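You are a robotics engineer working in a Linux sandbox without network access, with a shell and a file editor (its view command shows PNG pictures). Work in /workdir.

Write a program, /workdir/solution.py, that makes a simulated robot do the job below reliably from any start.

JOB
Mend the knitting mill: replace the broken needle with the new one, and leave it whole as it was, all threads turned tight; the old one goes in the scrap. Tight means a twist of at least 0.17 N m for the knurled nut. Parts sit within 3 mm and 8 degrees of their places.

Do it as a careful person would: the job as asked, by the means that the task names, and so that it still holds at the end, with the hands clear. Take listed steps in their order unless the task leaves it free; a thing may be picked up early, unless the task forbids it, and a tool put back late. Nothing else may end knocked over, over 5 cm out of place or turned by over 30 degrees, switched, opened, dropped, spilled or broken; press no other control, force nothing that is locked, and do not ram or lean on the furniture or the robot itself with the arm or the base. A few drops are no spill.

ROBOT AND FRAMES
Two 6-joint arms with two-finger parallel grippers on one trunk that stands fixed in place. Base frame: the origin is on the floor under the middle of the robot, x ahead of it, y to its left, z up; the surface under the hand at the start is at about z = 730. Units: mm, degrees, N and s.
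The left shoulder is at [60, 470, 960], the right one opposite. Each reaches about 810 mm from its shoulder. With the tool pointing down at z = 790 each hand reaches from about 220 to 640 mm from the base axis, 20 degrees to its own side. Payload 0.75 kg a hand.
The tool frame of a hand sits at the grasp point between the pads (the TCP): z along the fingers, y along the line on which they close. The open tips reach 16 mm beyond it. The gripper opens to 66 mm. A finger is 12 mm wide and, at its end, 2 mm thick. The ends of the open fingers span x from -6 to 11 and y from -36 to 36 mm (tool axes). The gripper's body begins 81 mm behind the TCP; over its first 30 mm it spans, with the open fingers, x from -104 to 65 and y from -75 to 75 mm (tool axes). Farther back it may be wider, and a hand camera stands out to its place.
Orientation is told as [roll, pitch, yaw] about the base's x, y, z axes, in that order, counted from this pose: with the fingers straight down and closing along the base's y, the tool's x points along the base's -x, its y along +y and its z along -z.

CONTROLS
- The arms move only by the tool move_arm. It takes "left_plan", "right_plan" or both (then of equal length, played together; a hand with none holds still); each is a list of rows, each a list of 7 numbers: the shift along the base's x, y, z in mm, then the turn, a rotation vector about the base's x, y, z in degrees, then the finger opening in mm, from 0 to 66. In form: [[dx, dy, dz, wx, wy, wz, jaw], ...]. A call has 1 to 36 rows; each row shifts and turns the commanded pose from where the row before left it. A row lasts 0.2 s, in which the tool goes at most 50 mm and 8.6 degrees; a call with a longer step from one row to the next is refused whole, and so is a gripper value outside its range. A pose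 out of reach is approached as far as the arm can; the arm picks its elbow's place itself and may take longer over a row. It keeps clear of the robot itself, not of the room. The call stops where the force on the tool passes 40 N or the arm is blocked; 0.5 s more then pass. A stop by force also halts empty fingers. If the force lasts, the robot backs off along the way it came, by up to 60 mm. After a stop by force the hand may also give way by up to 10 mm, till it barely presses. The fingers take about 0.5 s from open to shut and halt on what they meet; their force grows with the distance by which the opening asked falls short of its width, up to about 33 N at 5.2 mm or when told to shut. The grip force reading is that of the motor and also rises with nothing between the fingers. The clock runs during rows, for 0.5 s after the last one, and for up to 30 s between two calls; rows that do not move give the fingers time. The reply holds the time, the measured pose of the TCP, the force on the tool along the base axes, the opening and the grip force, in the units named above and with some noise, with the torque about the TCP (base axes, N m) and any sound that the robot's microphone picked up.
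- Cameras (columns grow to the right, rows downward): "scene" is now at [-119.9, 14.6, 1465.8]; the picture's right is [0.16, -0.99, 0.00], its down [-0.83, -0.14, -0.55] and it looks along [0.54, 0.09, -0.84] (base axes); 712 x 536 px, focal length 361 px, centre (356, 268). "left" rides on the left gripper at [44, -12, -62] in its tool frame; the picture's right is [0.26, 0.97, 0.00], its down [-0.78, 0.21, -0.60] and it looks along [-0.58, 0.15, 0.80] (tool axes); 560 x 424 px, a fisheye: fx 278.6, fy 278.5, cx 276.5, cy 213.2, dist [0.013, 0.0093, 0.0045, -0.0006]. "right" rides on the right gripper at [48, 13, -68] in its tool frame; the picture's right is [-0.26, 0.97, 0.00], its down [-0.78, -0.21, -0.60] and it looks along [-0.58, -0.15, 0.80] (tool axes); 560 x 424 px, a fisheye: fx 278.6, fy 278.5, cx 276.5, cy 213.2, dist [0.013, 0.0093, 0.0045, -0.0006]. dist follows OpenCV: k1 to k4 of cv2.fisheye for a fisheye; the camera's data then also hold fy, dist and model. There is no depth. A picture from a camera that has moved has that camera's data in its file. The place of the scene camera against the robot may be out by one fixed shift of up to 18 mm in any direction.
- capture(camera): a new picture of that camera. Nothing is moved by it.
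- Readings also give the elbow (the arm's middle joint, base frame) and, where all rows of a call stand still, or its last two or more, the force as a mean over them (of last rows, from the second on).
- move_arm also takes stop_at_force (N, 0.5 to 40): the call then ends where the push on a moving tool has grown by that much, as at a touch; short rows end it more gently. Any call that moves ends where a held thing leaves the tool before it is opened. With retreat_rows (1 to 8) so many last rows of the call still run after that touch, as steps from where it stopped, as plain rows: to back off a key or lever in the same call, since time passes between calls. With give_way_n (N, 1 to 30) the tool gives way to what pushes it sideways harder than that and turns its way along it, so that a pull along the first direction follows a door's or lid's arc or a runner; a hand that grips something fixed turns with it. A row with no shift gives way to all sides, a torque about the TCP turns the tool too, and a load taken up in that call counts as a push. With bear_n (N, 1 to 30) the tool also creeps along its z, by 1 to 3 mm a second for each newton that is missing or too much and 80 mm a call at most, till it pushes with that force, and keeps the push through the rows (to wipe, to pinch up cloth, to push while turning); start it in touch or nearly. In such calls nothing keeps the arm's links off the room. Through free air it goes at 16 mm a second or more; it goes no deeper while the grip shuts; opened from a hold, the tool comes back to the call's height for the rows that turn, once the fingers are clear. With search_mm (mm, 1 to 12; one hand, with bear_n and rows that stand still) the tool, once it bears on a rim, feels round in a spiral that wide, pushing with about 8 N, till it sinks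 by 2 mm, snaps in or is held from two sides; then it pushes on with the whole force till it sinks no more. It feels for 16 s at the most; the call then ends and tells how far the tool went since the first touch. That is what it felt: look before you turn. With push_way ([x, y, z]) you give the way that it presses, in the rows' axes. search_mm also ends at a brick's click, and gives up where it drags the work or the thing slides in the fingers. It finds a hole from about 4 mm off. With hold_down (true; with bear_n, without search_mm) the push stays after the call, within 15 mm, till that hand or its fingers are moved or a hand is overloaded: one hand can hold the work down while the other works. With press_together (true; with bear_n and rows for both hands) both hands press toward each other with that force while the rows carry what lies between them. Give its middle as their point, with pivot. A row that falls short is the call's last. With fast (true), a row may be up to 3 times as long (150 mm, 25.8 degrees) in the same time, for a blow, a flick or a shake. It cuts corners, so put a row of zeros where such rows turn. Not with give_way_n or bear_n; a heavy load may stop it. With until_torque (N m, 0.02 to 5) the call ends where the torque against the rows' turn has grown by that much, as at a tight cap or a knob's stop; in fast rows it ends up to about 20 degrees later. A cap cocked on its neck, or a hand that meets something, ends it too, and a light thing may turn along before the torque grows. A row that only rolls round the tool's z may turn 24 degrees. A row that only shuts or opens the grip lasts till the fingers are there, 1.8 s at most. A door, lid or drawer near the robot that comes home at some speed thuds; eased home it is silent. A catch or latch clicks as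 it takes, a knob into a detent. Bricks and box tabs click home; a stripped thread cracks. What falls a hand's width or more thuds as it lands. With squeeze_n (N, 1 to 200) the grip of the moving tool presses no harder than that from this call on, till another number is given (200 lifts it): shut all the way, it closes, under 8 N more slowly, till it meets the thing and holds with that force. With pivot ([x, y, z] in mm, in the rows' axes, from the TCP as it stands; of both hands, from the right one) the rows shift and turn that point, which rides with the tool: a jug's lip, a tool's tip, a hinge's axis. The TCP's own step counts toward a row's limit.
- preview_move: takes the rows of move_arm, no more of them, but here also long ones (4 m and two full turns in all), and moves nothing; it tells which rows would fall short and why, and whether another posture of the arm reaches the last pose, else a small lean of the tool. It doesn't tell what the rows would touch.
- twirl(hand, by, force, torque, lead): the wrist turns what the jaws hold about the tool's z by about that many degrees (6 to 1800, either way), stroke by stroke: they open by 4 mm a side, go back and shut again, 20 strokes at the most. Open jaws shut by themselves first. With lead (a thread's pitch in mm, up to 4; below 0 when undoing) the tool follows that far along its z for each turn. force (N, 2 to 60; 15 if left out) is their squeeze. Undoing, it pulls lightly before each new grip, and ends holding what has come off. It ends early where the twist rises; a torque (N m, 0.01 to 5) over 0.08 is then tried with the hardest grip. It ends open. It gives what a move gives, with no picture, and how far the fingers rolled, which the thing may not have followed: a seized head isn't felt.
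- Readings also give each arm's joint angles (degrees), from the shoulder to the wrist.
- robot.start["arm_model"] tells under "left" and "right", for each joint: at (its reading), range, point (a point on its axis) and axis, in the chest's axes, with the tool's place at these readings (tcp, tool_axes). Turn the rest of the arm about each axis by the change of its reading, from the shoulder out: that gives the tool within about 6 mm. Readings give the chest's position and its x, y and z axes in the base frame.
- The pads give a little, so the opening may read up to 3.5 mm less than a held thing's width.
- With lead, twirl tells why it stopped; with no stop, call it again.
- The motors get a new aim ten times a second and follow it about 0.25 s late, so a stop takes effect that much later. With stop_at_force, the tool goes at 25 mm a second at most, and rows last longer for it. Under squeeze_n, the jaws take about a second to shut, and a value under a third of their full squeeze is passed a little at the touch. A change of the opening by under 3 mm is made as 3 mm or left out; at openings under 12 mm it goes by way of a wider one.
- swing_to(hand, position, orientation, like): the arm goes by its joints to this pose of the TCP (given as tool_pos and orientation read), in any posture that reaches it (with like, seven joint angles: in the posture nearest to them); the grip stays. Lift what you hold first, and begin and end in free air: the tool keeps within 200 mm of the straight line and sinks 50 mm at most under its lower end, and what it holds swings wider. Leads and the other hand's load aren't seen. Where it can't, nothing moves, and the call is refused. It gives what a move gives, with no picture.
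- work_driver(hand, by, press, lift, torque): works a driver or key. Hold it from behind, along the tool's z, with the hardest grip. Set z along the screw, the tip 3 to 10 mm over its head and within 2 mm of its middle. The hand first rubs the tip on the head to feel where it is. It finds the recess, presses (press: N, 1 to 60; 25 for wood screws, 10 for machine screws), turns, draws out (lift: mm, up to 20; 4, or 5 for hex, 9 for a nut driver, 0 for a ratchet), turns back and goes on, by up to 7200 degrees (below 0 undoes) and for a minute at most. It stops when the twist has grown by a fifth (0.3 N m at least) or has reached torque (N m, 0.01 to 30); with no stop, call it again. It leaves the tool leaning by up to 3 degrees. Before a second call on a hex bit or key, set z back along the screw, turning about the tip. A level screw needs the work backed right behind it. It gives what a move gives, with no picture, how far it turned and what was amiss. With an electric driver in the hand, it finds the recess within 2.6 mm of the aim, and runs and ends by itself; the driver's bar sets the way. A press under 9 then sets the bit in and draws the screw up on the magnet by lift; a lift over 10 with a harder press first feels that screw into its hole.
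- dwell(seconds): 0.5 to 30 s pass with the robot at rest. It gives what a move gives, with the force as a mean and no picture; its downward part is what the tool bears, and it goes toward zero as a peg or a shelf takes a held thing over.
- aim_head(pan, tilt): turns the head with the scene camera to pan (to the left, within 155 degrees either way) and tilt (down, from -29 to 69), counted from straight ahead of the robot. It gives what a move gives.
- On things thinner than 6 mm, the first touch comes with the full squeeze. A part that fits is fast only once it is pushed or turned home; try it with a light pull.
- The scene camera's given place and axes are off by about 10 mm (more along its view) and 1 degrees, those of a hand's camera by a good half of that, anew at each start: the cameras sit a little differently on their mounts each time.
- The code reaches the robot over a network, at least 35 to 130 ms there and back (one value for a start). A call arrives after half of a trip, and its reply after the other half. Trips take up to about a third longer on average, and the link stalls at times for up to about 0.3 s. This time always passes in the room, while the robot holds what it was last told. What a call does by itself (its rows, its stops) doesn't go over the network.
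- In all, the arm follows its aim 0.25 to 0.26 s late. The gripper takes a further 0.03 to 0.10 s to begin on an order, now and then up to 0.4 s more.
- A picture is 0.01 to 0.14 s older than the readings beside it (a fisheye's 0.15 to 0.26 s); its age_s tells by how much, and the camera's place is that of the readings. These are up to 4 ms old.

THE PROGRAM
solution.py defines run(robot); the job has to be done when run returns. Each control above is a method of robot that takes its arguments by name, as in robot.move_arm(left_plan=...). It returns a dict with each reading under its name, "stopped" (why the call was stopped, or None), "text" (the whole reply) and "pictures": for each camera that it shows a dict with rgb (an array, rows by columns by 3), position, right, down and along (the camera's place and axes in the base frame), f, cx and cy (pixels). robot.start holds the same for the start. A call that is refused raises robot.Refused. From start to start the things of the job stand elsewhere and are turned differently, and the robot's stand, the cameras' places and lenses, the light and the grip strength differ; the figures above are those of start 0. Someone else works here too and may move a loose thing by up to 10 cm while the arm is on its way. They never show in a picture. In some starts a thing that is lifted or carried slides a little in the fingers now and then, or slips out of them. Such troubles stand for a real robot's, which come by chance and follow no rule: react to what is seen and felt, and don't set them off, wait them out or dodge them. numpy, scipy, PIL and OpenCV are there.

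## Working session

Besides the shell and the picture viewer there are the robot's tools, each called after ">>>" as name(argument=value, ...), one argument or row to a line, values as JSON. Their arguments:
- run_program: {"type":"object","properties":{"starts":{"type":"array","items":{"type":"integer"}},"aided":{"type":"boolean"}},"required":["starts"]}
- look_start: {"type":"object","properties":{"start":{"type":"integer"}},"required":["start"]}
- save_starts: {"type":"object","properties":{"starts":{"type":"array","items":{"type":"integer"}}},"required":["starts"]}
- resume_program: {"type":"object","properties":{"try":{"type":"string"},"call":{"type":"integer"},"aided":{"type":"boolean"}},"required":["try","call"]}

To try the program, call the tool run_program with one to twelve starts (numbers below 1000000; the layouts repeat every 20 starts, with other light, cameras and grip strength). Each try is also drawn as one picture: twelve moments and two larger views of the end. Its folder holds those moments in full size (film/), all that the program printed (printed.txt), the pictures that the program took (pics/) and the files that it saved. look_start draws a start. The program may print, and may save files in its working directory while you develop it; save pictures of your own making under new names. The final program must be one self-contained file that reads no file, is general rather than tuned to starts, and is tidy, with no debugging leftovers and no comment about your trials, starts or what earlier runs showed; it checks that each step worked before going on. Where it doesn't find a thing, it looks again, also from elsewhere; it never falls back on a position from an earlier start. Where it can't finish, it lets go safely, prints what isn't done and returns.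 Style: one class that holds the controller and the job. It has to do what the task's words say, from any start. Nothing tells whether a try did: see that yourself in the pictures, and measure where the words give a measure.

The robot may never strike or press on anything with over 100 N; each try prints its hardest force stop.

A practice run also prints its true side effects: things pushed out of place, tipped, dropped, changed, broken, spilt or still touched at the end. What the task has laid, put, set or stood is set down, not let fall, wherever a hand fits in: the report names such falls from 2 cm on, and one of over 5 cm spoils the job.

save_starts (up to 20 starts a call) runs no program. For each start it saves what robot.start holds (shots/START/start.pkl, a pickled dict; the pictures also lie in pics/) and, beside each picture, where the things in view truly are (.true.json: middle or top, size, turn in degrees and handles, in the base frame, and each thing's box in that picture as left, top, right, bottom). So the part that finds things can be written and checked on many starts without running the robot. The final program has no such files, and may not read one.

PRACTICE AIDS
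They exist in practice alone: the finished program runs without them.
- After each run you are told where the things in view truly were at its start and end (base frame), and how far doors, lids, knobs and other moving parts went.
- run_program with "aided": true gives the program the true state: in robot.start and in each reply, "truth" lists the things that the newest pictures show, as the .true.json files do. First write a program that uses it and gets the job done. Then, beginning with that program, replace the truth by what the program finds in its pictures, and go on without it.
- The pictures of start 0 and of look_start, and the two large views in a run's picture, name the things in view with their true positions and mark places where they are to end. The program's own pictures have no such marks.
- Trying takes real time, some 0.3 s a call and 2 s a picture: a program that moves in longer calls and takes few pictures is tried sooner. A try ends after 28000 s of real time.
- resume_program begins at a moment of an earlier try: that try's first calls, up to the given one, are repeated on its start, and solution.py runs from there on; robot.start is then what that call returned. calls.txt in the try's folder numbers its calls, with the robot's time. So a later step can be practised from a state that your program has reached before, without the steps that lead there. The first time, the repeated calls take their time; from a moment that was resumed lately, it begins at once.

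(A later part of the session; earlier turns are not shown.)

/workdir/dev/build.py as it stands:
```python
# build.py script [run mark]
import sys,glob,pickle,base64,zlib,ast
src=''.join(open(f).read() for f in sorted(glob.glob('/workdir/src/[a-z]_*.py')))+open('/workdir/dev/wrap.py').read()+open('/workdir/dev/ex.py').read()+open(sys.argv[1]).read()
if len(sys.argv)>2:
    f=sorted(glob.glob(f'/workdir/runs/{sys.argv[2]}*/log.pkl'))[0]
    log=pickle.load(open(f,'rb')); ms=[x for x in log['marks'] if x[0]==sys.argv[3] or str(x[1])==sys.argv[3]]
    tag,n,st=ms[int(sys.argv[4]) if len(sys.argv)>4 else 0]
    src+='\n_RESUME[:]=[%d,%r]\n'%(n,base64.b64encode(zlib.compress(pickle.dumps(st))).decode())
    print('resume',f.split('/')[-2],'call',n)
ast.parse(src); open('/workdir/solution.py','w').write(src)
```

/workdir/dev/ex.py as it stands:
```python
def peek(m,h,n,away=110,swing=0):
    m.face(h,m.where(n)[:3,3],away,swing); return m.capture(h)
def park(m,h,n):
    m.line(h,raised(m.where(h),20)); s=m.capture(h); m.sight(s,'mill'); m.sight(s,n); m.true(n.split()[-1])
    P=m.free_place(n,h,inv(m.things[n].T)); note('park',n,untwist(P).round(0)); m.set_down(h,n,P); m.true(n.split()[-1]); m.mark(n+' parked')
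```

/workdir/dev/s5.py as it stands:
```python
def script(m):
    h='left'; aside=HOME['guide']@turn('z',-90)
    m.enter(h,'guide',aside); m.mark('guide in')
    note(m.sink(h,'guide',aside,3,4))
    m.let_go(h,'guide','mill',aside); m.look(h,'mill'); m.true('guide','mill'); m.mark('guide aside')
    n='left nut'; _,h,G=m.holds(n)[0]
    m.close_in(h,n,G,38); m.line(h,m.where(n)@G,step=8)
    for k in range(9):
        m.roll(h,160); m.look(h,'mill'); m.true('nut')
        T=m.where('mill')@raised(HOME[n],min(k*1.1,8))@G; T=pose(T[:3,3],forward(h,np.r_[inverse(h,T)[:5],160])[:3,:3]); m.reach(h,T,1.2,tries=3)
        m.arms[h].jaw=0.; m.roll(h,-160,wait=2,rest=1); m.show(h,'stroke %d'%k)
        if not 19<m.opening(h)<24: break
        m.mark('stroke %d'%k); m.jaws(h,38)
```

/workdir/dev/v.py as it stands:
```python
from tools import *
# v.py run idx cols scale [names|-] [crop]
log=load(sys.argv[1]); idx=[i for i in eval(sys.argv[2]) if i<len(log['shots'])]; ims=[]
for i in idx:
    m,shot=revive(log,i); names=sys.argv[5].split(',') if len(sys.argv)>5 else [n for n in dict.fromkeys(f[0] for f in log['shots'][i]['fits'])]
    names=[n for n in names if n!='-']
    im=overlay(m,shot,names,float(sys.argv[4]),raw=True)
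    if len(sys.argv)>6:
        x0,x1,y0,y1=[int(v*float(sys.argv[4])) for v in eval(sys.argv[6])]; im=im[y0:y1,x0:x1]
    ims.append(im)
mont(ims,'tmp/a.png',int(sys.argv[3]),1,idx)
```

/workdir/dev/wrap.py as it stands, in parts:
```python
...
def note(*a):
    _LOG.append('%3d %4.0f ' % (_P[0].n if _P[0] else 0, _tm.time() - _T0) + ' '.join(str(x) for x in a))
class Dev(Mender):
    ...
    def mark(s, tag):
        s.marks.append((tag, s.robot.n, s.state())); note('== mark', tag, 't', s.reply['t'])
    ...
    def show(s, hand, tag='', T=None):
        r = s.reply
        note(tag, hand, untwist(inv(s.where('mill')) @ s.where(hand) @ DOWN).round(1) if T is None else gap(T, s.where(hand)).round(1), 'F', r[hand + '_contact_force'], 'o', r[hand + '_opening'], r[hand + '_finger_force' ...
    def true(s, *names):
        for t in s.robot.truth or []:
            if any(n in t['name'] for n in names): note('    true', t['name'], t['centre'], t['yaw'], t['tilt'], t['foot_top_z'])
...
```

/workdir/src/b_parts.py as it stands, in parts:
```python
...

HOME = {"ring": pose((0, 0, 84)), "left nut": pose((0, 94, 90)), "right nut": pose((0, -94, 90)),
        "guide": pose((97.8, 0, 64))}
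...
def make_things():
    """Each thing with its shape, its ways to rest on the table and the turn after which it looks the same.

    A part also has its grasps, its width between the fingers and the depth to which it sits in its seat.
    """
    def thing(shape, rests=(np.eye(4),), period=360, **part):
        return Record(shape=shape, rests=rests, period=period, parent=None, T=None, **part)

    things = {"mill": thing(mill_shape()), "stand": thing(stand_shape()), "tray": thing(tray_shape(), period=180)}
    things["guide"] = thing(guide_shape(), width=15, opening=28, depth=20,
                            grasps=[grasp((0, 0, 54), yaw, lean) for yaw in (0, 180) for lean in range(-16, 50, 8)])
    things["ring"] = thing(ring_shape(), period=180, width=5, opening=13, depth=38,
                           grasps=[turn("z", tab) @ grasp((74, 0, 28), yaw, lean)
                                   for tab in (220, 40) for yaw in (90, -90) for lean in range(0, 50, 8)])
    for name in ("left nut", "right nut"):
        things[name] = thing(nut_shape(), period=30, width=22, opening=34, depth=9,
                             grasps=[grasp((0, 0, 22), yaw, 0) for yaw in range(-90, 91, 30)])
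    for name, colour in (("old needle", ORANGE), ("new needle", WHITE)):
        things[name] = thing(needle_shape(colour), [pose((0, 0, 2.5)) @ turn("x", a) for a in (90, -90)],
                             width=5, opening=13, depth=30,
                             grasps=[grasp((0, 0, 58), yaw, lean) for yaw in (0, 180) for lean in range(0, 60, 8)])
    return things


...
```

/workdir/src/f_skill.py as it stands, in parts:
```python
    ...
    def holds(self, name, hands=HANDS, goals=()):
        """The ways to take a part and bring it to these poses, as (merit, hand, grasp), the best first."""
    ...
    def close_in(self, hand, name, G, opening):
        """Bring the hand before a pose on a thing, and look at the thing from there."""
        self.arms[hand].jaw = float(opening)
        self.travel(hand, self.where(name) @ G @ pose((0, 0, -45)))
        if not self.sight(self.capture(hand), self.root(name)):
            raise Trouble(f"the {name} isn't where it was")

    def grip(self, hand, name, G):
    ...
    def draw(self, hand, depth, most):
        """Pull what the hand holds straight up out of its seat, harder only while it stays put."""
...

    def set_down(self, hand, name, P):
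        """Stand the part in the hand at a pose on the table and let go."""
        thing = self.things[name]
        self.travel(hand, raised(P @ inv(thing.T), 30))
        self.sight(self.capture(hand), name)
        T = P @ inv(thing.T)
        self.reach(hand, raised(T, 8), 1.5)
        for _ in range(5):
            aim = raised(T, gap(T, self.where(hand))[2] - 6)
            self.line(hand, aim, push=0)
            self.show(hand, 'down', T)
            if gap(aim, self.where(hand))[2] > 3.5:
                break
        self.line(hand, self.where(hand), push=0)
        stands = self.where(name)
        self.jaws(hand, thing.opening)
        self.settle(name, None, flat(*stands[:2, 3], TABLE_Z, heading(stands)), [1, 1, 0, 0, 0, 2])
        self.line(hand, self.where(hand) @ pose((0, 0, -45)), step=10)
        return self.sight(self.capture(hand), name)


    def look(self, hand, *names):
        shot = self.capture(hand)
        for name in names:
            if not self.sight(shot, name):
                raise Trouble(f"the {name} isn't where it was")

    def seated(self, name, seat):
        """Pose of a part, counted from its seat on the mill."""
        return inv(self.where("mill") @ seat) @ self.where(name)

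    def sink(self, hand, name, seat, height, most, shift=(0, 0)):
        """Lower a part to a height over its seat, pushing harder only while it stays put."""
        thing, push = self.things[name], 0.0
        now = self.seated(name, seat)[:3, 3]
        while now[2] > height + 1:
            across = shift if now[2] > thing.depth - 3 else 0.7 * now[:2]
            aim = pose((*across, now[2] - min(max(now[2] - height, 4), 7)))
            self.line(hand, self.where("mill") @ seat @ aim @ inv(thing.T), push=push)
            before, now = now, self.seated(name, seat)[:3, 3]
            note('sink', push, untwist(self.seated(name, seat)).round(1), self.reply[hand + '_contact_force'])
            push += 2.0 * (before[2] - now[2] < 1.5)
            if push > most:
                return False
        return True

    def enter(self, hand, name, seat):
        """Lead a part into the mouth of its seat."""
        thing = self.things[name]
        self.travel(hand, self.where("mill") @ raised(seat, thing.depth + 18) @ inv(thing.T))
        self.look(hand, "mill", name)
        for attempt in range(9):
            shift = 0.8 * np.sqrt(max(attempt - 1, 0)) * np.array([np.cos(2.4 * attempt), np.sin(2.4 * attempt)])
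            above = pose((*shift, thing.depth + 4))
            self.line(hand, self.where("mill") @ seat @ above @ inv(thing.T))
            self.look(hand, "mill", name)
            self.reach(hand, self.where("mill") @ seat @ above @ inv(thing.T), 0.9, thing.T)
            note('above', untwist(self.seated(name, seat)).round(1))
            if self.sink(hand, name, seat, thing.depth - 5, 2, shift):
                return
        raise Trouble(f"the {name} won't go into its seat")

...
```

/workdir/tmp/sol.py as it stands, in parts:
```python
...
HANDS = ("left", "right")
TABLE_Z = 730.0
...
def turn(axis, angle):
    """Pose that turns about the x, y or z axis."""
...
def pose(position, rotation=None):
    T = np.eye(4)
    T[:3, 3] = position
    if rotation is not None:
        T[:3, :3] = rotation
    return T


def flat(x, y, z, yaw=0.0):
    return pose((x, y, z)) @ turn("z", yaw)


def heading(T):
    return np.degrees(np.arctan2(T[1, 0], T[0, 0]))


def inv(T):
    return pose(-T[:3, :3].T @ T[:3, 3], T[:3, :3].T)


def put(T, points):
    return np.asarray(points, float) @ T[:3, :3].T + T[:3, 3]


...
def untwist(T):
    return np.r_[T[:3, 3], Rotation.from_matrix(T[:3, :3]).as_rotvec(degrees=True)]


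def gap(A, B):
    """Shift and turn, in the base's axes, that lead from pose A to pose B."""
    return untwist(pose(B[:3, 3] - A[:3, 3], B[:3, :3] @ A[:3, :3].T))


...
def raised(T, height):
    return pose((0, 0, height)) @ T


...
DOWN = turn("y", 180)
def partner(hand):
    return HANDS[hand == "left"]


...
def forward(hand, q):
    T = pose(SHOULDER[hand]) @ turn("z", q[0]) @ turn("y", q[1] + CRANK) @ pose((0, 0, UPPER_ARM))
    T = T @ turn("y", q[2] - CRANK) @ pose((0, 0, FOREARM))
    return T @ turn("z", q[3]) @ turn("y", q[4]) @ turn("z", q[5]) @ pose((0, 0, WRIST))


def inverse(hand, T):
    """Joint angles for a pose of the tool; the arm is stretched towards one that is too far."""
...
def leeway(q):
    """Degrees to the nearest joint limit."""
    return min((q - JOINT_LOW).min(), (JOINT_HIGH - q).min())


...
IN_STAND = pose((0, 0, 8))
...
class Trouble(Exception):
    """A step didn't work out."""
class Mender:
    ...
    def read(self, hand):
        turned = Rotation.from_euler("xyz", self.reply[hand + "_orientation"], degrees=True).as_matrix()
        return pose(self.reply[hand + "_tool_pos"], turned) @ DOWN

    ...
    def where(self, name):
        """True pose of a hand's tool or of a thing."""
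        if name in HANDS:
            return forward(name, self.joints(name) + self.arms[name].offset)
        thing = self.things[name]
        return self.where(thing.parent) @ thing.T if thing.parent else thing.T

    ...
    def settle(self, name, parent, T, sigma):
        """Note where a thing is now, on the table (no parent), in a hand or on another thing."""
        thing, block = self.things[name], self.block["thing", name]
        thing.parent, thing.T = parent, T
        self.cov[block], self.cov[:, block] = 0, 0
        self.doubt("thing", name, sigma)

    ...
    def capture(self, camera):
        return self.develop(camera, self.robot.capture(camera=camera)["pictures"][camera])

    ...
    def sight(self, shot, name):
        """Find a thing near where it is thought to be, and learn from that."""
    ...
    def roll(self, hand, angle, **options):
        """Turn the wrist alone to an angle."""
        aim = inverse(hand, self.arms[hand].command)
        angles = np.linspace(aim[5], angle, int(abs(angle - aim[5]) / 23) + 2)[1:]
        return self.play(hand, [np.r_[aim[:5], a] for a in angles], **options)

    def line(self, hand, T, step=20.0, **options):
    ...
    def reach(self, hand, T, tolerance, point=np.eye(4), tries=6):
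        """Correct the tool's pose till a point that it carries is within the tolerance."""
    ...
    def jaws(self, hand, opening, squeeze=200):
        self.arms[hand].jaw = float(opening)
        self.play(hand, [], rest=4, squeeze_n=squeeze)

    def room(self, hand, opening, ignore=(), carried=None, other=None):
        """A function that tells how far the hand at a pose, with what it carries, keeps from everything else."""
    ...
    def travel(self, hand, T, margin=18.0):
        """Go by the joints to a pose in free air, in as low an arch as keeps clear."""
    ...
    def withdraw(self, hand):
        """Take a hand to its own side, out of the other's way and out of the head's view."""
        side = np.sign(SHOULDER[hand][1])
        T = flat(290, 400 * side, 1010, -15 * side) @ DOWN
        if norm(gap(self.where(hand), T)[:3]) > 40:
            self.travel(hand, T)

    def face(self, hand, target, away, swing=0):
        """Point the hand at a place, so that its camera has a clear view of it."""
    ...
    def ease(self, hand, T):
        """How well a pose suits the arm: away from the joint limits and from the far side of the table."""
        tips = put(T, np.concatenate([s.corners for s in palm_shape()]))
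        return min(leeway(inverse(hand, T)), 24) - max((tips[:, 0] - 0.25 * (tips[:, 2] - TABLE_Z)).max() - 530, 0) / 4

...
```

```bash
cd /workdir && cat runs/024*/notes.txt | cut -c1-170
```

```text
 40  135 pic 0 left mill True 0.56 0.43 [-0.7  0.6 -0.2  0.1  0.1 -0.3]
 40  135 pic 0 left guide True 0.46 0.5 [ 0.8 -0.  -2.9  0.1 -1.8  0.5]
 42  138 pic 1 left mill True 0.58 0.43 [ 0.1 -0.2 -0.1 -0.1 -0.  -0. ]
 42  139 pic 1 left guide True 0.57 0.58 [-0.4 -0.  -0.4 -0.2  0.5  0.2]
 43  140 above [ 0.   0.1 24.3 -0.   0.2 -0. ]
 44  142 sink 0.0 [-0.   0.9 18.8  0.3 -0.2 -0.2] [2.7, -1.0, 5.6]
 45  144 sink 0.0 [-0.   1.4 18.3  0.3 -0.2  0. ] [4.1, -1.7, 8.8]
 46  148 sink 2.0 [-1.8  0.2 11.8  0.3  0.1 -0.1] [-2.3, 1.9, 4.8]
 46  148 == mark guide in t 101.8
 47  151 sink 0.0 [-1.8  0.5  5.7 -0.1  0.2  0.1] [-2.7, 1.9, 3.9]
 48  154 sink 0.0 [-1.3  0.8  4.6  0.   0.2  0.1] [1.1, 0.2, 6.0]
 49  158 sink 2.0 [-1.6  0.5  1.3 -0.   0.3 -0.2] [-12.0, 10.1, 6.7]
 49  158 True
 53  165 pic 2 left mill True 0.53 0.48 [ 0.3 -0.1  0.2 -0.1 -0.   0. ]
 53  165     true knitting mill [319.0, 18.0, 779.0] -95.0 0 [730.0, 829.0]
 53  165     true yarn guide [415.0, 27.0, 826.0] 175.0 0 [795.0, 857.0]
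 53  165 == mark guide aside t 110.5
 55  168 pic 3 left mill True 0.63 0.63 [ 0.4 -0.1  0.5 -0.1 -0.1  0. ]
 58  171 pic 4 left mill True 0.48 0.42 [-0.4 -0.2  0.1 -0.   0.  -0. ]
 58  171     true knurled nut [323.0, 112.0, 830.0] -95.0 0 [820.0, 841.0]
 59  183 stroke 0 left [  0.1  93.7 111.2   0.1   0.  111.4] F [-0.7, 1.1, 7.8] o 21.5 33.1 e [-0.02 -0.44  0.04  0.12 -0.21 -0.28]
 59  183 == mark stroke 0 t 124.2
 62  189 pic 5 left mill True 0.5 0.45 [-0.1  0.   0.  -0.   0.  -0. ]
 62  189     true knurled nut [323.0, 112.0, 831.0] -135.0 0 [821.0, 842.0]
 66  205 stroke 1 left [ -1.4  96.8 114.3   0.2  -0.  111.2] F [3.6, -3.8, 0.0] o 21.5 32.7 e [-0.25 -2.13 -0.23 -0.07 -0.36 -0.56]
 66  205 == mark stroke 1 t 138.7
 69  210 pic 6 left mill True 0.48 0.43 [ 0.9  1.8  0.1 -0.   0.   1.1]
 69  210     true knurled nut [323.0, 114.0, 832.0] -176.0 0 [822.0, 843.0]
 70  225 stroke 2 left [ -0.3  93.6 115.3  -0.3   0.1 110.4] F [7.8, -6.9, 0.3] o 21.5 32.8 e [-0.17 -2.   -0.21 -0.04 -0.11 -0.2 ]
 70  225 == mark stroke 2 t 149.2
 73  231 pic 7 left mill True 0.5 0.43 [-0.2 -0.1  0.1 -0.   0.   0. ]
 73  231     true knurled nut [322.0, 114.0, 833.0] 143.0 0 [823.0, 844.0]
 75  245 stroke 3 left [  0.3  94.3 115.6  -0.    0.1 110.3] F [-6.0, 6.5, 2.0] o 21.5 32.8 e [ 0.08 -0.24 -0.44  0.14 -0.02 -0.44]
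 75  245 == mark stroke 3 t 160.9
 78  252 pic 8 left mill True 0.49 0.39 [-0.4  0.  -0.  -0.   0.  -0.3]
 78  252     true knurled nut [323.0, 114.0, 834.0] 102.0 0 [823.0, 844.0]
 80  268 stroke 4 left [  1.   93.3 119.4  -0.4   0.1 110.6] F [9.2, -9.4, -0.2] o 21.5 33.3 e [-0.23 -2.23 -0.36 -0.12  0.02 -0.4 ]
 80  268 == mark stroke 4 t 172.7
 83  274 pic 9 left mill True 0.53 0.41 [ 0.4 -0.2  0.3 -0.1 -0.  -0. ]
 83  274     true knurled nut [323.0, 114.0, 835.0] 61.0 0 [824.0, 845.0]
 85  287 stroke 5 left [  0.2  95.  117.3   0.4  -0.  110.9] F [-3.9, 3.6, 9.3] o 21.5 33.1 e [-0.05 -0.35 -0.29 -0.   -0.35 -0.34]
 85  287 == mark stroke 5 t 184.4
 88  292 pic 10 left mill True 0.52 0.39 [-0.2  0.  -0.  -0.   0.  -0.1]
 88  292     true knurled nut [323.0, 114.0, 836.0] 21.0 0 [825.0, 846.0]
 91  307 stroke 6 left [ -0.1  93.  119.   -0.1  -0.1 110.6] F [-3.7, 7.6, 4.4] o 21.5 32.9 e [-0.12 -0.33 -0.26 -0.09 -0.12 -0.35]
 91  307 == mark stroke 6 t 197.4
 94  313 pic 11 left mill True 0.55 0.41 [-0.  -0.1  0.1 -0.   0.  -0. ]
 94  313     true knurled nut [323.0, 114.0, 836.0] -21.0 0 [826.0, 847.0]
 98  329 stroke 7 left [  0.   93.  120.1   0.   -0.1 110.7] F [1.2, 0.8, 7.4] o 21.5 33.4 e [-0.12 -0.35 -0.25 -0.16 -0.25 -0.5 ]
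 98  329 == mark stroke 7 t 211.6
101  336 pic 12 left mill True 0.54 0.42 [ 0.   0.1 -0.  -0.   0.   0. ]
101  336     true knurled nut [323.0, 114.0, 836.0] -61.0 0 [826.0, 847.0]
104  350 stroke 8 left [  0.4  93.8 120.8  -0.2   0.2 110.9] F [-4.5, 5.3, 5.1] o 21.8 33.3 e [ 0.07 -0.16 -0.21 -0.05  0.01 -0.59]
104  350 == mark stroke 8 t 224.5
```

```bash
cd /workdir && python - <<'E'
p='src/f_skill.py'; s=open(p).read()
a=s.index("    def set_down("); 
s=s[:a]+'''    def look(self, hand, *names):
        shot = self.capture(hand)
        for name in names:
            if not self.sight(shot, name):
                raise Trouble(f"the {name} isn't where it was")

    def sink(self, hand, name, P, height, most, mouth=-99):
        """Lower a part to a height over the pose P, pushing harder only while it stays put.

        Below the mouth of a seat, the part is left to find its own way.
        """
        push, now = 0.0, gap(P, self.where(name))[:3]
        while now[2] > height + 1:
            across = 0.7 * now[:2] * (now[2] < mouth - 3)
            aim = pose((*across, now[2] - min(max(now[2] - height, 4), 7)))
            self.line(hand, aim @ P @ inv(self.things[name].T), push=push)
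            before, now = now, gap(P, self.where(name))[:3]
            note('sink', push, untwist(inv(P) @ self.where(name)).round(1), self.reply[hand + '_contact_force'])
            push += 2.0 * (before[2] - now[2] < 1.5)
            if push > most:
                return False
        return True

    def enter(self, hand, name, seat):
        """Lead a part into the mouth of its seat."""
        thing = self.things[name]
        self.travel(hand, self.where("mill") @ raised(seat, thing.depth + 18) @ inv(thing.T))
        self.look(hand, "mill", name)
        for attempt in range(9):
            shifted = pose(0.8 * np.sqrt(max(attempt - 1, 0)) * turn("z", 137 * attempt)[:3, 0]) @ seat
            self.line(hand, self.where("mill") @ raised(shifted, thing.depth + 4) @ inv(thing.T))
            self.look(hand, "mill", name)
            P = self.where("mill") @ shifted
            self.reach(hand, raised(P, thing.depth + 4) @ inv(thing.T), 0.9, thing.T)
            note('above', untwist(inv(P) @ self.where(name)).round(1))
            if self.sink(hand, name, P, thing.depth - thing.bite, 2, thing.depth):
                return
        raise Trouble(f"the {name} won't go into its seat")

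    def let_go(self, hand, name, parent, T, sigma=np.zeros(6)):
        self.line(hand, self.where(hand), push=0)
        self.jaws(hand, self.things[name].opening)
        self.settle(name, parent, T, sigma)
        self.line(hand, self.where(hand) @ pose((0, 0, -45)), step=10)

    def set_down(self, hand, name, P):
        """Stand the part in the hand at a pose on the table and let go."""
        thing = self.things[name]
        self.travel(hand, raised(P @ inv(thing.T), 25))
        self.look(hand, name)
        self.line(hand, raised(P @ inv(thing.T), 7))
        self.sink(hand, name, P, -3, 0)
        stands = self.where(name)
        self.let_go(hand, name, None, flat(*stands[:2, 3], TABLE_Z, heading(stands)), [1, 1, 0, 0, 0, 2])
        self.look(hand, name)
'''
open(p,'w').write(s)
p='src/b_parts.py'; s=open(p).read()
s=s.replace("width=15, opening=28, depth=20,","width=15, opening=28, depth=20, bite=5,").replace("width=5, opening=13, depth=38,","width=5, opening=13, depth=38, bite=8,").replace("width=22, opening=34, depth=9,","width=22, opening=38, depth=9, bite=2.5,").replace("width=5, opening=13, depth=30,","width=5, opening=13, depth=30, bite=6,")
open(p,'w').write(s)
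E
cat > dev/s6.py <<'E'
def lift_nut(m,h,n,G):
    m.settle(n,h,inv(m.where(h))@pose(m.where(h)[:3,3]-[0,0,22],None),[.5,.5,1.5,.8,.8,.8]); m.things[n].T=inv(G)
    note(m.draw(h,6,4)); park(m,h,n)
def script(m):
    h='left'; n='left nut'; G=m.things[n].grasps[3]
    lift_nut(m,h,n,G); m.withdraw(h)
    n='right nut'; _,h,G=m.holds(n)[0]; note(h)
    m.close_in(h,n,G,38); m.line(h,m.where(n)@G,step=8)
    for k in range(7):
        if k: m.jaws(h,38)
        m.roll(h,165); m.look(h,'mill'); m.true('nut')
        T=m.where('mill')@raised(HOME[n],min(k*.9,6))@G; T=pose(T[:3,3],forward(h,np.r_[inverse(h,T)[:5],165])[:3,:3]); m.reach(h,T,1.2,tries=3)
        m.arms[h].jaw=0.; m.roll(h,-165,wait=2,rest=1); m.show(h,'stroke %d'%k)
    m.mark('right nut loose')
    lift_nut(m,h,n,G); m.withdraw(h)
    _,h,G=m.holds('ring')[0]; note(h,untwist(G@DOWN))
    m.grip(h,'ring',G); m.mark('ring gripped')
    note(m.draw(h,40,6)); m.mark('ring off'); park(m,h,'ring'); m.withdraw(h); m.mark('open')
    for h in HANDS:
        for p,away,sw in (((0,0,80),110,0),((-50,0,80),70,40),((0,70 if h=='left' else -70,85),70,-40)):
            m.arms[h].jaw=66.; m.face(h,put(m.where('mill'),p),away,sw); m.sight(m.capture(h),'mill')
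        m.withdraw(h)
    m.mark('seen')
E
python dev/build.py dev/s6.py 024 "stroke 8"
```

```text
resume 024_start0 call 104
```

>>> resume_program(
  try="024_start0",
  call=104,
  aided=true,
)

```text
start 0: the program ran to its end; ended at 455 s after 115 calls; force stops 0; side effects: none; picture: runs/025_start0/film.png
truly, at the start (base frame, mm): knitting mill middle [319.0, 18.0, 779.0], turned -95.0 degrees; needle middle [311.0, -35.0, 816.0], turned -95.0 degrees; needle middle [339.0, -30.0, 816.0], turned -65.0 degrees; needle middle [360.0, -12.0, 816.0], turned -35.0 degrees; needle middle [369.0, 14.0, 816.0], turned -5.0 degrees; needle middle [364.0, 42.0, 816.0], turned 25.0 degrees; needle middle [346.0, 63.0, 816.0], turned 55.0 degrees; needle middle [320.0, 72.0, 816.0], turned 85.0 degrees; needle middle [292.0, 67.0, 816.0], turned 115.0 degrees; needle middle [473.0, -269.0, 774.0], turned -82.0 degrees; needle middle [262.0, 23.0, 816.0], turned 175.0 degrees; needle middle [267.0, -5.0, 816.0], turned -155.0 degrees; needle middle [285.0, -26.0, 816.0], turned -125.0 degrees; needle ring middle [315.0, 19.0, 828.0], turned -95.0 degrees; yarn guide middle [397.0, 12.0, 825.0], turned -95.0 degrees; knurled nut middle [323.0, 112.0, 830.0], turned -95.0 degrees
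truly, at the end (base frame, mm): knitting mill middle [321.0, 18.0, 779.0], turned -94.0 degrees; needle middle [314.0, -35.0, 816.0], turned -94.0 degrees; needle middle [341.0, -30.0, 816.0], turned -64.0 degrees; needle middle [362.0, -12.0, 816.0], turned -34.0 degrees; needle middle [371.0, 15.0, 816.0], turned -4.0 degrees; needle middle [366.0, 42.0, 816.0], turned 26.0 degrees; needle middle [347.0, 63.0, 816.0], turned 56.0 degrees; needle middle [321.0, 72.0, 816.0], turned 87.0 degrees; needle middle [294.0, 67.0, 816.0], turned 117.0 degrees; needle middle [473.0, -269.0, 774.0], turned -82.0 degrees; needle middle [264.0, 21.0, 816.0], turned 177.0 degrees; needle middle [269.0, -6.0, 816.0], turned -154.0 degrees; needle middle [288.0, -26.0, 816.0], turned -123.0 degrees; needle ring middle [421.0, 419.0, 744.0], turned -41.0 degrees; yarn guide middle [416.0, 28.0, 826.0], turned 177.0 degrees; knurled nut middle [335.0, 217.0, 741.0], turned -106.0 degrees
```

```bash
cd /workdir && cat runs/025*/notes.txt | cut -c1-170
```

```text
105  232 draw 0 left [ 1.4  0.8  2.3 -0.1 -0.   0. ] F [3.8, -7.0, -6.8] o 21.5 33.3 e [-0.1  -2.55 -0.61 -0.09  0.43 -0.17]
106  235 draw 2 left [ 3.1 -0.3  8.3 -0.3 -0.1  0.1] F [0.3, -2.2, -8.6] o 21.5 33.0 e [ 0.03 -2.72 -0.48 -0.09  0.05 -0.02]
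106  235 True
108  238 pic 0 left mill True 0.7 0.57 [ 0.5 -0.2 -0.1 -0.  -0.   0.1]
108  238 pic 0 left left nut True 0.93 0.85 [-0.5 -0.  -2.7  0.  -0.2 -0. ]
108  238     true knurled nut [326.0, 114.0, 863.0] -96.0 0 [852.0, 874.0]
108  239 park left nut [330. 220. 730.   0.   0.  97.]
110  245 pic 1 left left nut True 1.0 0.58 [-0.1  0.   0.   0.   0.   0. ]
112  249 sink 0.0 [-0.6 -1.3  0.9 -0.1  0.2 -0.1] [1.9, -0.9, 5.5]
113  251 sink 0.0 [-0.8 -1.  -1.1 -0.1  0.2 -0.1] [0.9, 0.7, 9.5]
114  252 sink 0.0 [-1.1 -1.1 -1.2 -0.   0.3 -0.1] [-0.3, 1.1, 11.5]
118  257 pic 2 left left nut True 0.7 0.55 [-0.3 -0.4  0.  -0.   0.   0. ]
118  257     true knurled nut [335.0, 217.0, 741.0] -106.0 0 [730.0, 751.0]
118  257 == mark left nut parked t 243.2
119  262 right
121  266 pic 3 right mill True 0.66 0.65 [ 0.3 -0.2  0.1  0.   0.  -0.3]
124  273 pic 4 right mill True 0.64 0.36 [-0.1  0.4  0.3  0.1  0.1 -0.1]
124  273     true knurled nut [335.0, 217.0, 741.0] -106.0 0 [730.0, 751.0]
126  289 stroke 0 right [   2.6  -93.7  113.3    0.3    0.4 -134.5] F [0.6, -0.2, -2.1] o 21.5 33.1 e [ 0.18 -2.24 -0.63  0.25  0.13 -0.49]
129  295 pic 5 right mill True 0.63 0.38 [ 0.5 -0.  -0.1  0.   0.1  0.6]
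129  295     true knurled nut [335.0, 217.0, 741.0] -106.0 0 [730.0, 751.0]
132  313 stroke 1 right [  -0.4  -94.9  113.9    0.1    0.1 -134.9] F [0.9, 3.1, -0.2] o 21.5 32.3 e [-0.07 -2.17 -0.15  0.27 -0.   -0.41]
135  320 pic 6 right mill True 0.62 0.37 [-0.2 -0.3  0.   0.   0.  -0.1]
135  320     true knurled nut [335.0, 217.0, 741.0] -106.0 0 [730.0, 751.0]
136  332 stroke 2 right [  -1.1  -94.9  114.2    0.    -0.  -134.4] F [1.5, 4.5, -1.3] o 21.5 32.7 e [-0.15 -2.02 -0.34  0.2  -0.   -0.05]
139  338 pic 7 right mill True 0.64 0.37 [-0.1 -0.1  0.1  0.   0.  -0.1]
139  338     true knurled nut [335.0, 217.0, 741.0] -106.0 0 [730.0, 751.0]
143  354 stroke 3 right [   0.1  -95.   114.3   -0.6   -0.3 -134.5] F [-9.0, -13.4, 6.6] o 21.5 32.8 e [ 0.02 -0.6  -0.37  0.23 -0.73 -0.09]
146  360 pic 8 right mill True 0.53 0.32 [-0.  -0.3 -0.1 -0.   0.   0. ]
146  360     true knurled nut [335.0, 217.0, 741.0] -106.0 0 [730.0, 751.0]
149  375 stroke 4 right [  -0.   -94.4  116.2   -0.6    0.  -135.1] F [-2.0, -4.2, 7.8] o 21.5 33.3 e [ 0.11 -0.43 -0.54  0.09 -0.42 -0.42]
152  381 pic 9 right mill True 0.58 0.35 [-0.1 -0.3 -0.  -0.  -0.  -0. ]
152  381     true knurled nut [335.0, 217.0, 741.0] -106.0 0 [730.0, 751.0]
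156  397 stroke 5 right [   0.2  -94.9  117.1    0.1   -0.1 -134.3] F [-1.2, -1.2, -2.6] o 21.5 32.8 e [ 0.11 -2.2  -0.18 -0.11  0.2   0.03]
159  403 pic 10 right mill True 0.64 0.34 [-0.  -0.2 -0.  -0.   0.   0. ]
159  403     true knurled nut [335.0, 217.0, 741.0] -106.0 0 [730.0, 751.0]
162  418 stroke 6 right [   1.1  -93.9  118.2    0.2   -0.3 -134.4] F [-4.7, -8.8, 3.0] o 21.5 33.1 e [ 0.04 -0.35 -0.64  0.19 -0.11 -0.32]
162  418 == mark right nut loose t 344.4
163  420 draw 0 right [ 0.4  0.   4.9 -0.2  0.1  0.1] F [-2.0, -2.9, -8.4] o 21.5 33.1 e [ 0.1  -2.53 -0.69 -0.09 -0.12  0.35]
164  422 draw 2 right [ 2.3  1.7 14.5  0.6 -0.5  0.1] F [-1.2, -1.3, -8.1] o 21.5 32.8 e [ 0.11 -2.41 -1.    0.    0.28  0.32]
164  422 True
166  424 pic 11 right mill True 0.65 0.45 [-0.  -0.3 -0.1 -0.  -0.   0.1]
166  424 pic 11 right right nut True 0.85 0.7 [0.2 0.2 0.4 0.1 0.  0. ]
166  424     true knurled nut [335.0, 217.0, 741.0] -106.0 0 [730.0, 751.0]
166  426 park right nut [ 310. -180.  730.    0.    0.  133.]
168  432 pic 12 right right nut True 0.73 0.34 [-0.1 -0.  -1.1  0.   0.5 -0. ]
170  436 sink 0.0 [ 0.6 -0.9  1.  -0.1 -0.1 -0.2] [1.8, 3.5, 5.6]
171  437 sink 0.0 [ 0.3 -1.2 -1.  -0.1 -0.1 -0.2] [0.4, 2.6, 8.0]
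172  438 sink 0.0 [ 0.3 -1.4 -1.1 -0.3 -0.1 -0.2] [-1.1, 1.1, 11.4]
176  443 pic 13 right right nut True 0.43 0.44 [-0.4 -0.3 -0.  -0.   0.   0.1]
176  443     true knurled nut [335.0, 217.0, 741.0] -106.0 0 [730.0, 751.0]
176  443 == mark right nut parked t 363.5
178  450 left [ 56.69  47.57  28.    -0.    -0.   -50.  ]
180  454 pic 14 left mill True 0.71 0.55 [ 0.3 -0.6 -0.9 -0.  -0.   0.1]
188  466 == mark ring gripped t 389.2
189  470 draw 0 left [ 0.3 -0.6  5.   0.3  0.2  0. ] F [0.7, 0.3, -8.5] o 5.2 33.2 e [ 0.14 -3.12 -0.27 -0.1  -0.37  0.26]
190  472 draw 0 left [ 0.8 -0.6 16.9  0.2  0.2  0.2] F [1.0, -0.3, -7.6] o 5.2 32.7 e [ 0.06 -3.01 -0.5  -0.07 -0.17  0.35]
191  474 draw 0 left [ 1.1 -0.8 28.7 -0.1 -0.1  0. ] F [0.6, -0.7, -9.0] o 5.2 32.5 e [ 0.12 -2.79 -0.91 -0.14  0.34  0.27]
192  475 draw 0 left [ 1.  -0.5 40.9 -0.1 -0.2  0.1] F [1.1, -0.7, -8.7] o 5.2 33.4 e [ 0.12 -2.56 -1.25 -0.14  0.55  0.26]
193  477 draw 0 left [ 1.8 -1.2 54.9 -0.1 -0.2  0. ] F [0.0, 0.0, -8.0] o 5.2 32.8 e [ 0.12 -2.74 -0.57 -0.16  0.06  0.29]
193  477 True
193  477 == mark ring off t 395.4
195  480 pic 15 left mill True 0.5 0.42 [ 0.3 -0.2 -0.1  0.   0.   0. ]
195  480 pic 15 left ring True 0.71 0.63 [-0.2  0.2  1.   0.3  1.3  0.1]
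195  480     true needle ring [319.0, 17.0, 902.0] -93.0 0 [887.0, 916.0]
195  480 park ring [410. 420. 730.   0.   0.  49.]
197  490 pic 16 left ring True 0.78 0.67 [ 0.   0.1 -0.1  0.1 -0.2 -0. ]
199  493 sink 0.0 [-0.6  0.3  0.5  0.1  0.1 -0.1] [3.4, -0.4, 6.1]
200  494 sink 0.0 [ 2.7 -2.  -2.6 -0.3 -0.1  0.3] [-9.7, -2.4, 10.3]
204  500 pic 17 left ring True 0.67 0.74 [ 2.9 -2.3 -1.5  0.2  0.1  0.1]
204  500     true needle ring [421.0, 419.0, 744.0] -41.0 0 [730.0, 758.0]
204  500 == mark ring parked t 412.5
205  503 == mark open t 416.6
207  509 pic 18 left mill True 0.47 0.4 [ 0.5 -0.2  0.7 -0.  -0.  -0. ]
209  512 pic 19 left mill True 0.62 0.54 [ 0.3 -0.3  1.  -0.1 -0.1 -0. ]
211  516 pic 20 left mill True 0.52 0.44 [-0.3  0.2 -0.2  0.   0.   0. ]
214  525 pic 21 right mill True 0.44 0.43 [-0.7 -0.5 -1.4 -0.2  0.1  0.1]
216  529 pic 22 right mill True 0.48 0.46 [ 0.2  0.1  0.3  0.  -0.  -0. ]
218  535 pic 23 right mill True 0.53 0.53 [ 0.5  0.3  0.4  0.1 -0.1 -0. ]
219  538 == mark seen t 454.9
```

```bash
cd /workdir && python dev/v.py 025 "[18,19,20,21,22,23]" 3 1.15 -
```

```text
(no output)
```

View /workdir/tmp/a.png

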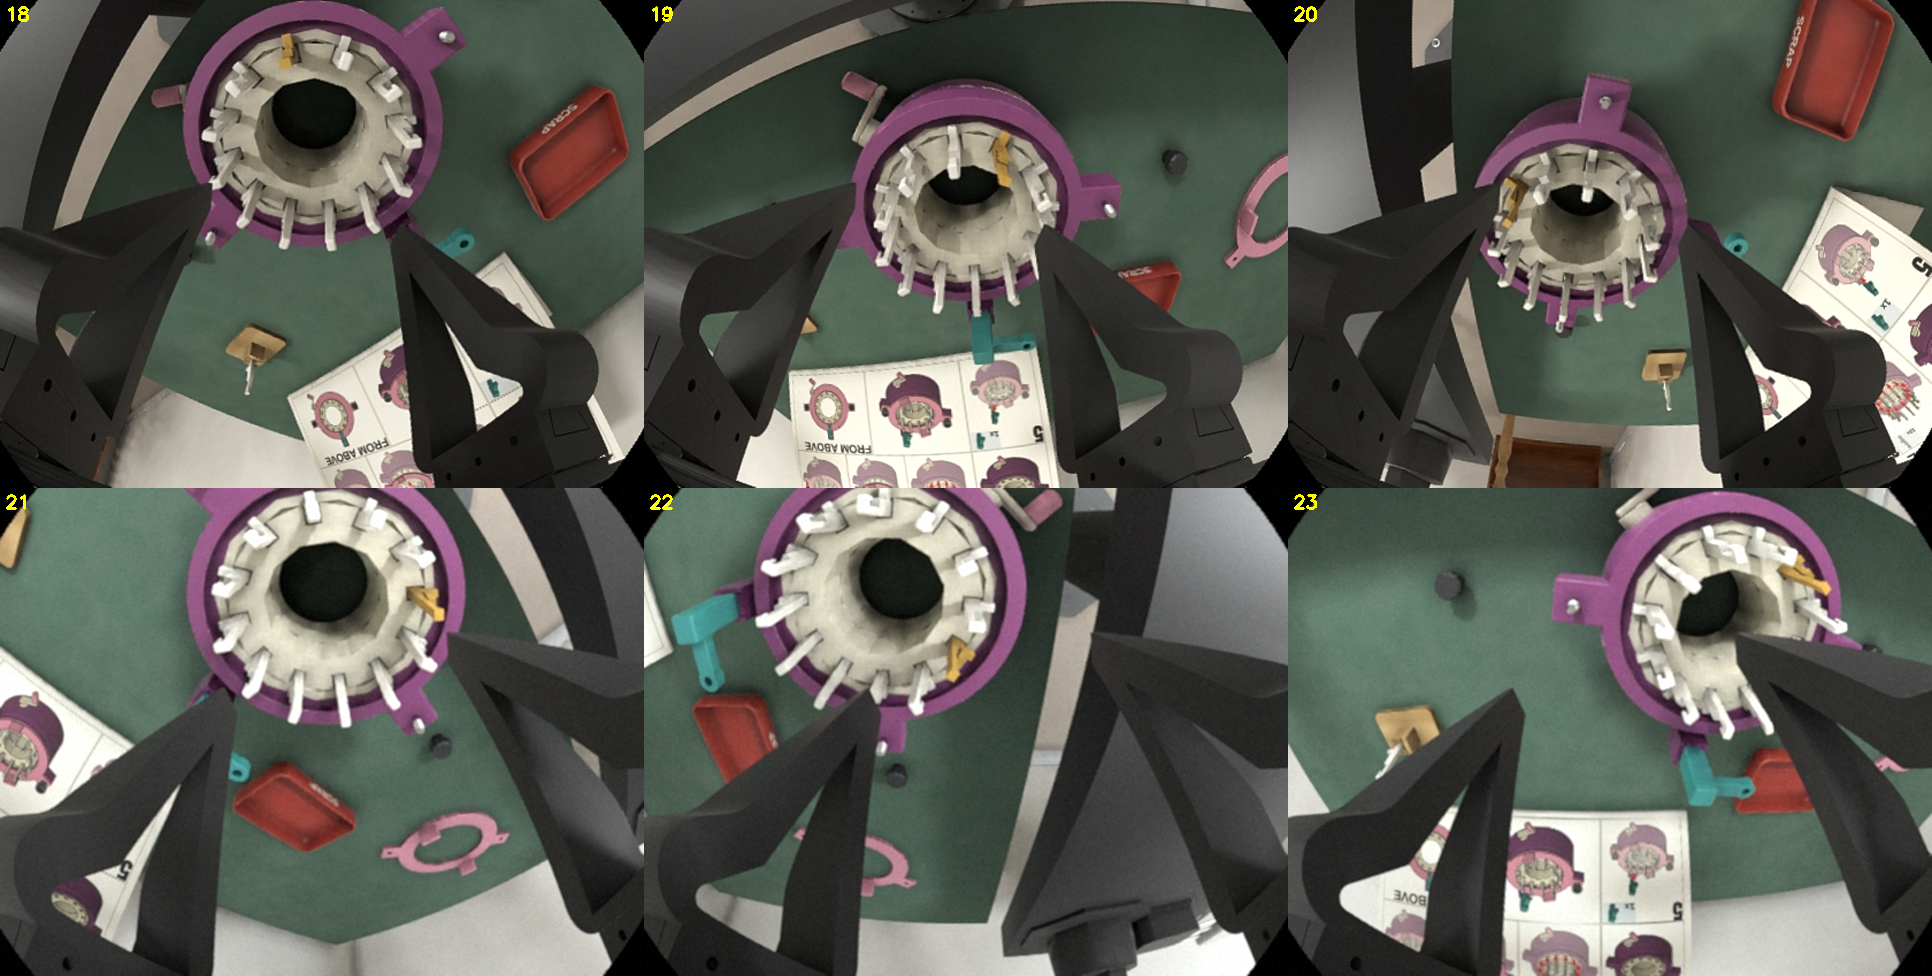

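```bash
cd /workdir && cat > dev/s7.py <<'E'
def tray_poses(m,tilt):
    for yaw in range(0,360,15):
        for s in (1,-1):
            yield m.where('tray')@flat(0,0,3+4*np.sin(np.radians(tilt)),yaw)@pose((-s*34,0,0))@turn('y',s*tilt)
def script(m):
    n='old needle'; best=None
    for merit,h,G in m.holds(n):
        cl=m.room(h,13,(n,partner(h)),{})
        for tilt in (70,60,50,40):
            c=[(merit+tilt/2+m.ease(h,P@G),h,G,P,tilt) for P in tray_poses(m,tilt) if min(leeway(inverse(h,P@G)),leeway(inverse(h,raised(P@G,50))))>4 and cl(P@G)>10]
            if c:
                c=max(c,key=lambda x:x[0]); best=c if best is None or c[0]>best[0] else best; break
    _,h,G,P,tilt=best; note(h,untwist(G@DOWN),tilt,untwist(P)); P=inv(m.where('tray'))@P
    m.grip(h,n,G); m.mark('old gripped')
    note(m.draw(h,32,8)); m.line(h,raised(m.where(h),20)); m.look(h,'mill',n); m.mark('old out')
    m.travel(h,raised(m.where('tray')@P@G,50)); s=m.capture(h); m.sight(s,'tray'); m.sight(s,n)
    m.line(h,raised(m.where('tray')@P@G,8)); m.sink(h,n,m.where('tray')@P,-3,0); m.capture(h)
    m.let_go(h,n,None,None); m.capture(h); m.arms[h].jaw=66.
    for sw in (-40,40): m.face(h,m.where('tray')[:3,3],110,sw); m.sight(m.capture(h),'tray')
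    for sw in (-50,30): m.face(h,(m.where('mill')@m.slot)[:3,3]+[0,0,30],75,sw); m.sight(m.capture(h),'mill')
    m.withdraw(h); h='right'; m.arms[h].jaw=66.
    for sw in (-50,30): m.face(h,(m.where('mill')@m.slot)[:3,3]+[0,0,30],75,sw); m.sight(m.capture(h),'mill')
    m.settle('new needle','stand',IN_STAND,np.zeros(6))
    for sw in (-50,0,50): m.face(h,m.where('stand')[:3,3]+[0,0,40],85,sw); m.sight(m.capture(h),'stand')
    m.mark('scrapped')
E
python dev/build.py dev/s7.py 025 "seen"
```

```text
resume 025_start0 call 219
```

>>> resume_program(
  try="025_start0",
  call=219,
  aided=true,
)

```text
start 0: the program ran to its end; ended at 548 s after 44 calls; force stops 0; side effects: none; picture: runs/026_start0/film.png
truly, at the start (base frame, mm): knitting mill middle [319.0, 18.0, 779.0], turned -95.0 degrees; needle middle [311.0, -35.0, 816.0], turned -95.0 degrees; needle middle [339.0, -30.0, 816.0], turned -65.0 degrees; needle middle [360.0, -12.0, 816.0], turned -35.0 degrees; needle middle [369.0, 14.0, 816.0], turned -5.0 degrees; needle middle [364.0, 42.0, 816.0], turned 25.0 degrees; needle middle [346.0, 63.0, 816.0], turned 55.0 degrees; needle middle [320.0, 72.0, 816.0], turned 85.0 degrees; needle middle [292.0, 67.0, 816.0], turned 115.0 degrees; needle middle [473.0, -269.0, 774.0], turned -82.0 degrees; needle middle [262.0, 23.0, 816.0], turned 175.0 degrees; needle middle [267.0, -5.0, 816.0], turned -155.0 degrees; needle middle [285.0, -26.0, 816.0], turned -125.0 degrees; needle ring middle [315.0, 19.0, 828.0], turned -95.0 degrees; yarn guide middle [397.0, 12.0, 825.0], turned -95.0 degrees; knurled nut middle [323.0, 112.0, 830.0], turned -95.0 degrees
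truly, at the end (base frame, mm): knitting mill middle [321.0, 18.0, 779.0], turned -94.0 degrees; needle middle [314.0, -35.0, 816.0], turned -94.0 degrees; needle middle [341.0, -30.0, 816.0], turned -64.0 degrees; needle middle [362.0, -12.0, 816.0], turned -34.0 degrees; needle middle [371.0, 15.0, 816.0], turned -4.0 degrees; needle middle [366.0, 42.0, 816.0], turned 26.0 degrees; needle middle [347.0, 63.0, 816.0], turned 56.0 degrees; needle middle [321.0, 72.0, 816.0], turned 87.0 degrees; needle middle [294.0, 67.0, 816.0], turned 117.0 degrees; needle middle [473.0, -269.0, 774.0], turned -82.0 degrees; needle middle [264.0, 21.0, 816.0], turned 177.0 degrees; needle middle [269.0, -6.0, 816.0], turned -154.0 degrees; needle middle [288.0, -26.0, 816.0], turned -123.0 degrees; needle ring middle [425.0, 419.0, 744.0], turned -41.0 degrees; yarn guide middle [416.0, 28.0, 826.0], turned 177.0 degrees; knurled nut middle [335.0, 217.0, 741.0], turned -106.0 degrees
```

```bash
cd /workdir && cat runs/026*/notes.txt | cut -c1-170; python dev/v.py 026 "range(1,20)" 5 0.7
```

```text
219  295 left [  0.     0.    58.    37.42  -0.   176.07] 40 [543.58 188.99 735.57  -0.24 -40.    -0.65]
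221  300 pic 0 left mill True 0.47 0.36 [-0.7 -1.   0.6 -0.1 -0.  -0.1]
226  307 == mark old gripped t 468.8
227  309 draw 0 left [ 0.1  0.2  4.4 -0.  -0.1  0. ] F [3.6, -5.9, -9.0] o 3.7 32.6 e [ 0.06 -2.23 -0.69 -0.47  0.45  0.54]
228  312 draw 2 left [ 0.2 -0.5 12.2 -0.1 -0.3  0.2] F [0.3, 0.0, -9.5] o 3.7 33.2 e [ 0.21 -2.36 -0.84 -0.28 -0.1   0.86]
229  314 draw 0 left [ 0.2 -0.5 22.6  0.6  0.1 -0.1] F [1.0, -2.7, -9.5] o 3.7 32.8 e [ 0.05 -2.57 -0.22  0.12 -0.19 -0.26]
230  316 draw 0 left [-0.5  0.6 32.5  0.4  0.3  0.2] F [0.9, -3.0, -7.1] o 3.7 33.1 e [ 0.06 -2.42 -0.54  0.1  -0.03  0.11]
231  318 draw 0 left [-1.   2.3 42.9  0.2  0.2  0.3] F [1.4, -3.7, -8.5] o 3.7 33.1 e [ 0.01 -2.18 -0.88 -0.05  0.31  0.37]
231  318 True
233  321 pic 1 left mill True 0.47 0.37 [ 0.3  0.2  0.5 -0.1 -0.   0.1]
233  321 pic 1 left old needle True 0.61 0.57 [-0.2  0.   0.3  0.3 -0.2 -0.6]
233  321 == mark old out t 476.5
236  335 pic 2 left tray True 0.64 0.54 [ 0.7 -2.7  0.1 -0.   0.  -0.5]
236  335 pic 2 left old needle True 0.52 0.56 [-0.  0.  0. -0.  0.  0.]
238  339 sink 0.0 [ 3.1 -0.3  3.   0.  -0.2  0.2] [2.3, -2.3, 4.6]
239  341 sink 0.0 [-2.3  0.  -1.  -0.2  0.3 -0.4] [-12.2, 8.1, 5.0]
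246  351 pic 5 left tray True 0.49 0.41 [ 0.3  0.1 -0.1  0.  -0.  -0.1]
248  356 pic 6 left tray True 0.48 0.42 [ 0.   0.1  0.2  0.   0.  -0. ]
250  362 pic 7 left mill True 0.5 0.48 [ 0.5  0.3  0.5 -0.  -0.1 -0. ]
252  367 pic 8 left mill True 0.56 0.54 [-0.3  0.  -0.2  0.  -0.  -0. ]
255  375 pic 9 right mill True 0.52 0.49 [-0.2 -1.3  0.1 -0.1  0.  -0. ]
257  379 pic 10 right mill True 0.49 0.5 [ 0.   0.1  0.1  0.  -0.  -0. ]
259  385 pic 11 right stand False 0.26 0.42 [-0.  0. -0.  0. -0.  0.]
261  389 pic 12 right stand False 0.37 0.49 [0. 0. 0. 0. 0. 0.]
263  394 pic 13 right stand False 0.31 0.45 [ 0. -0. -0.  0.  0.  0.]
263  394 == mark scrapped t 547.7
```

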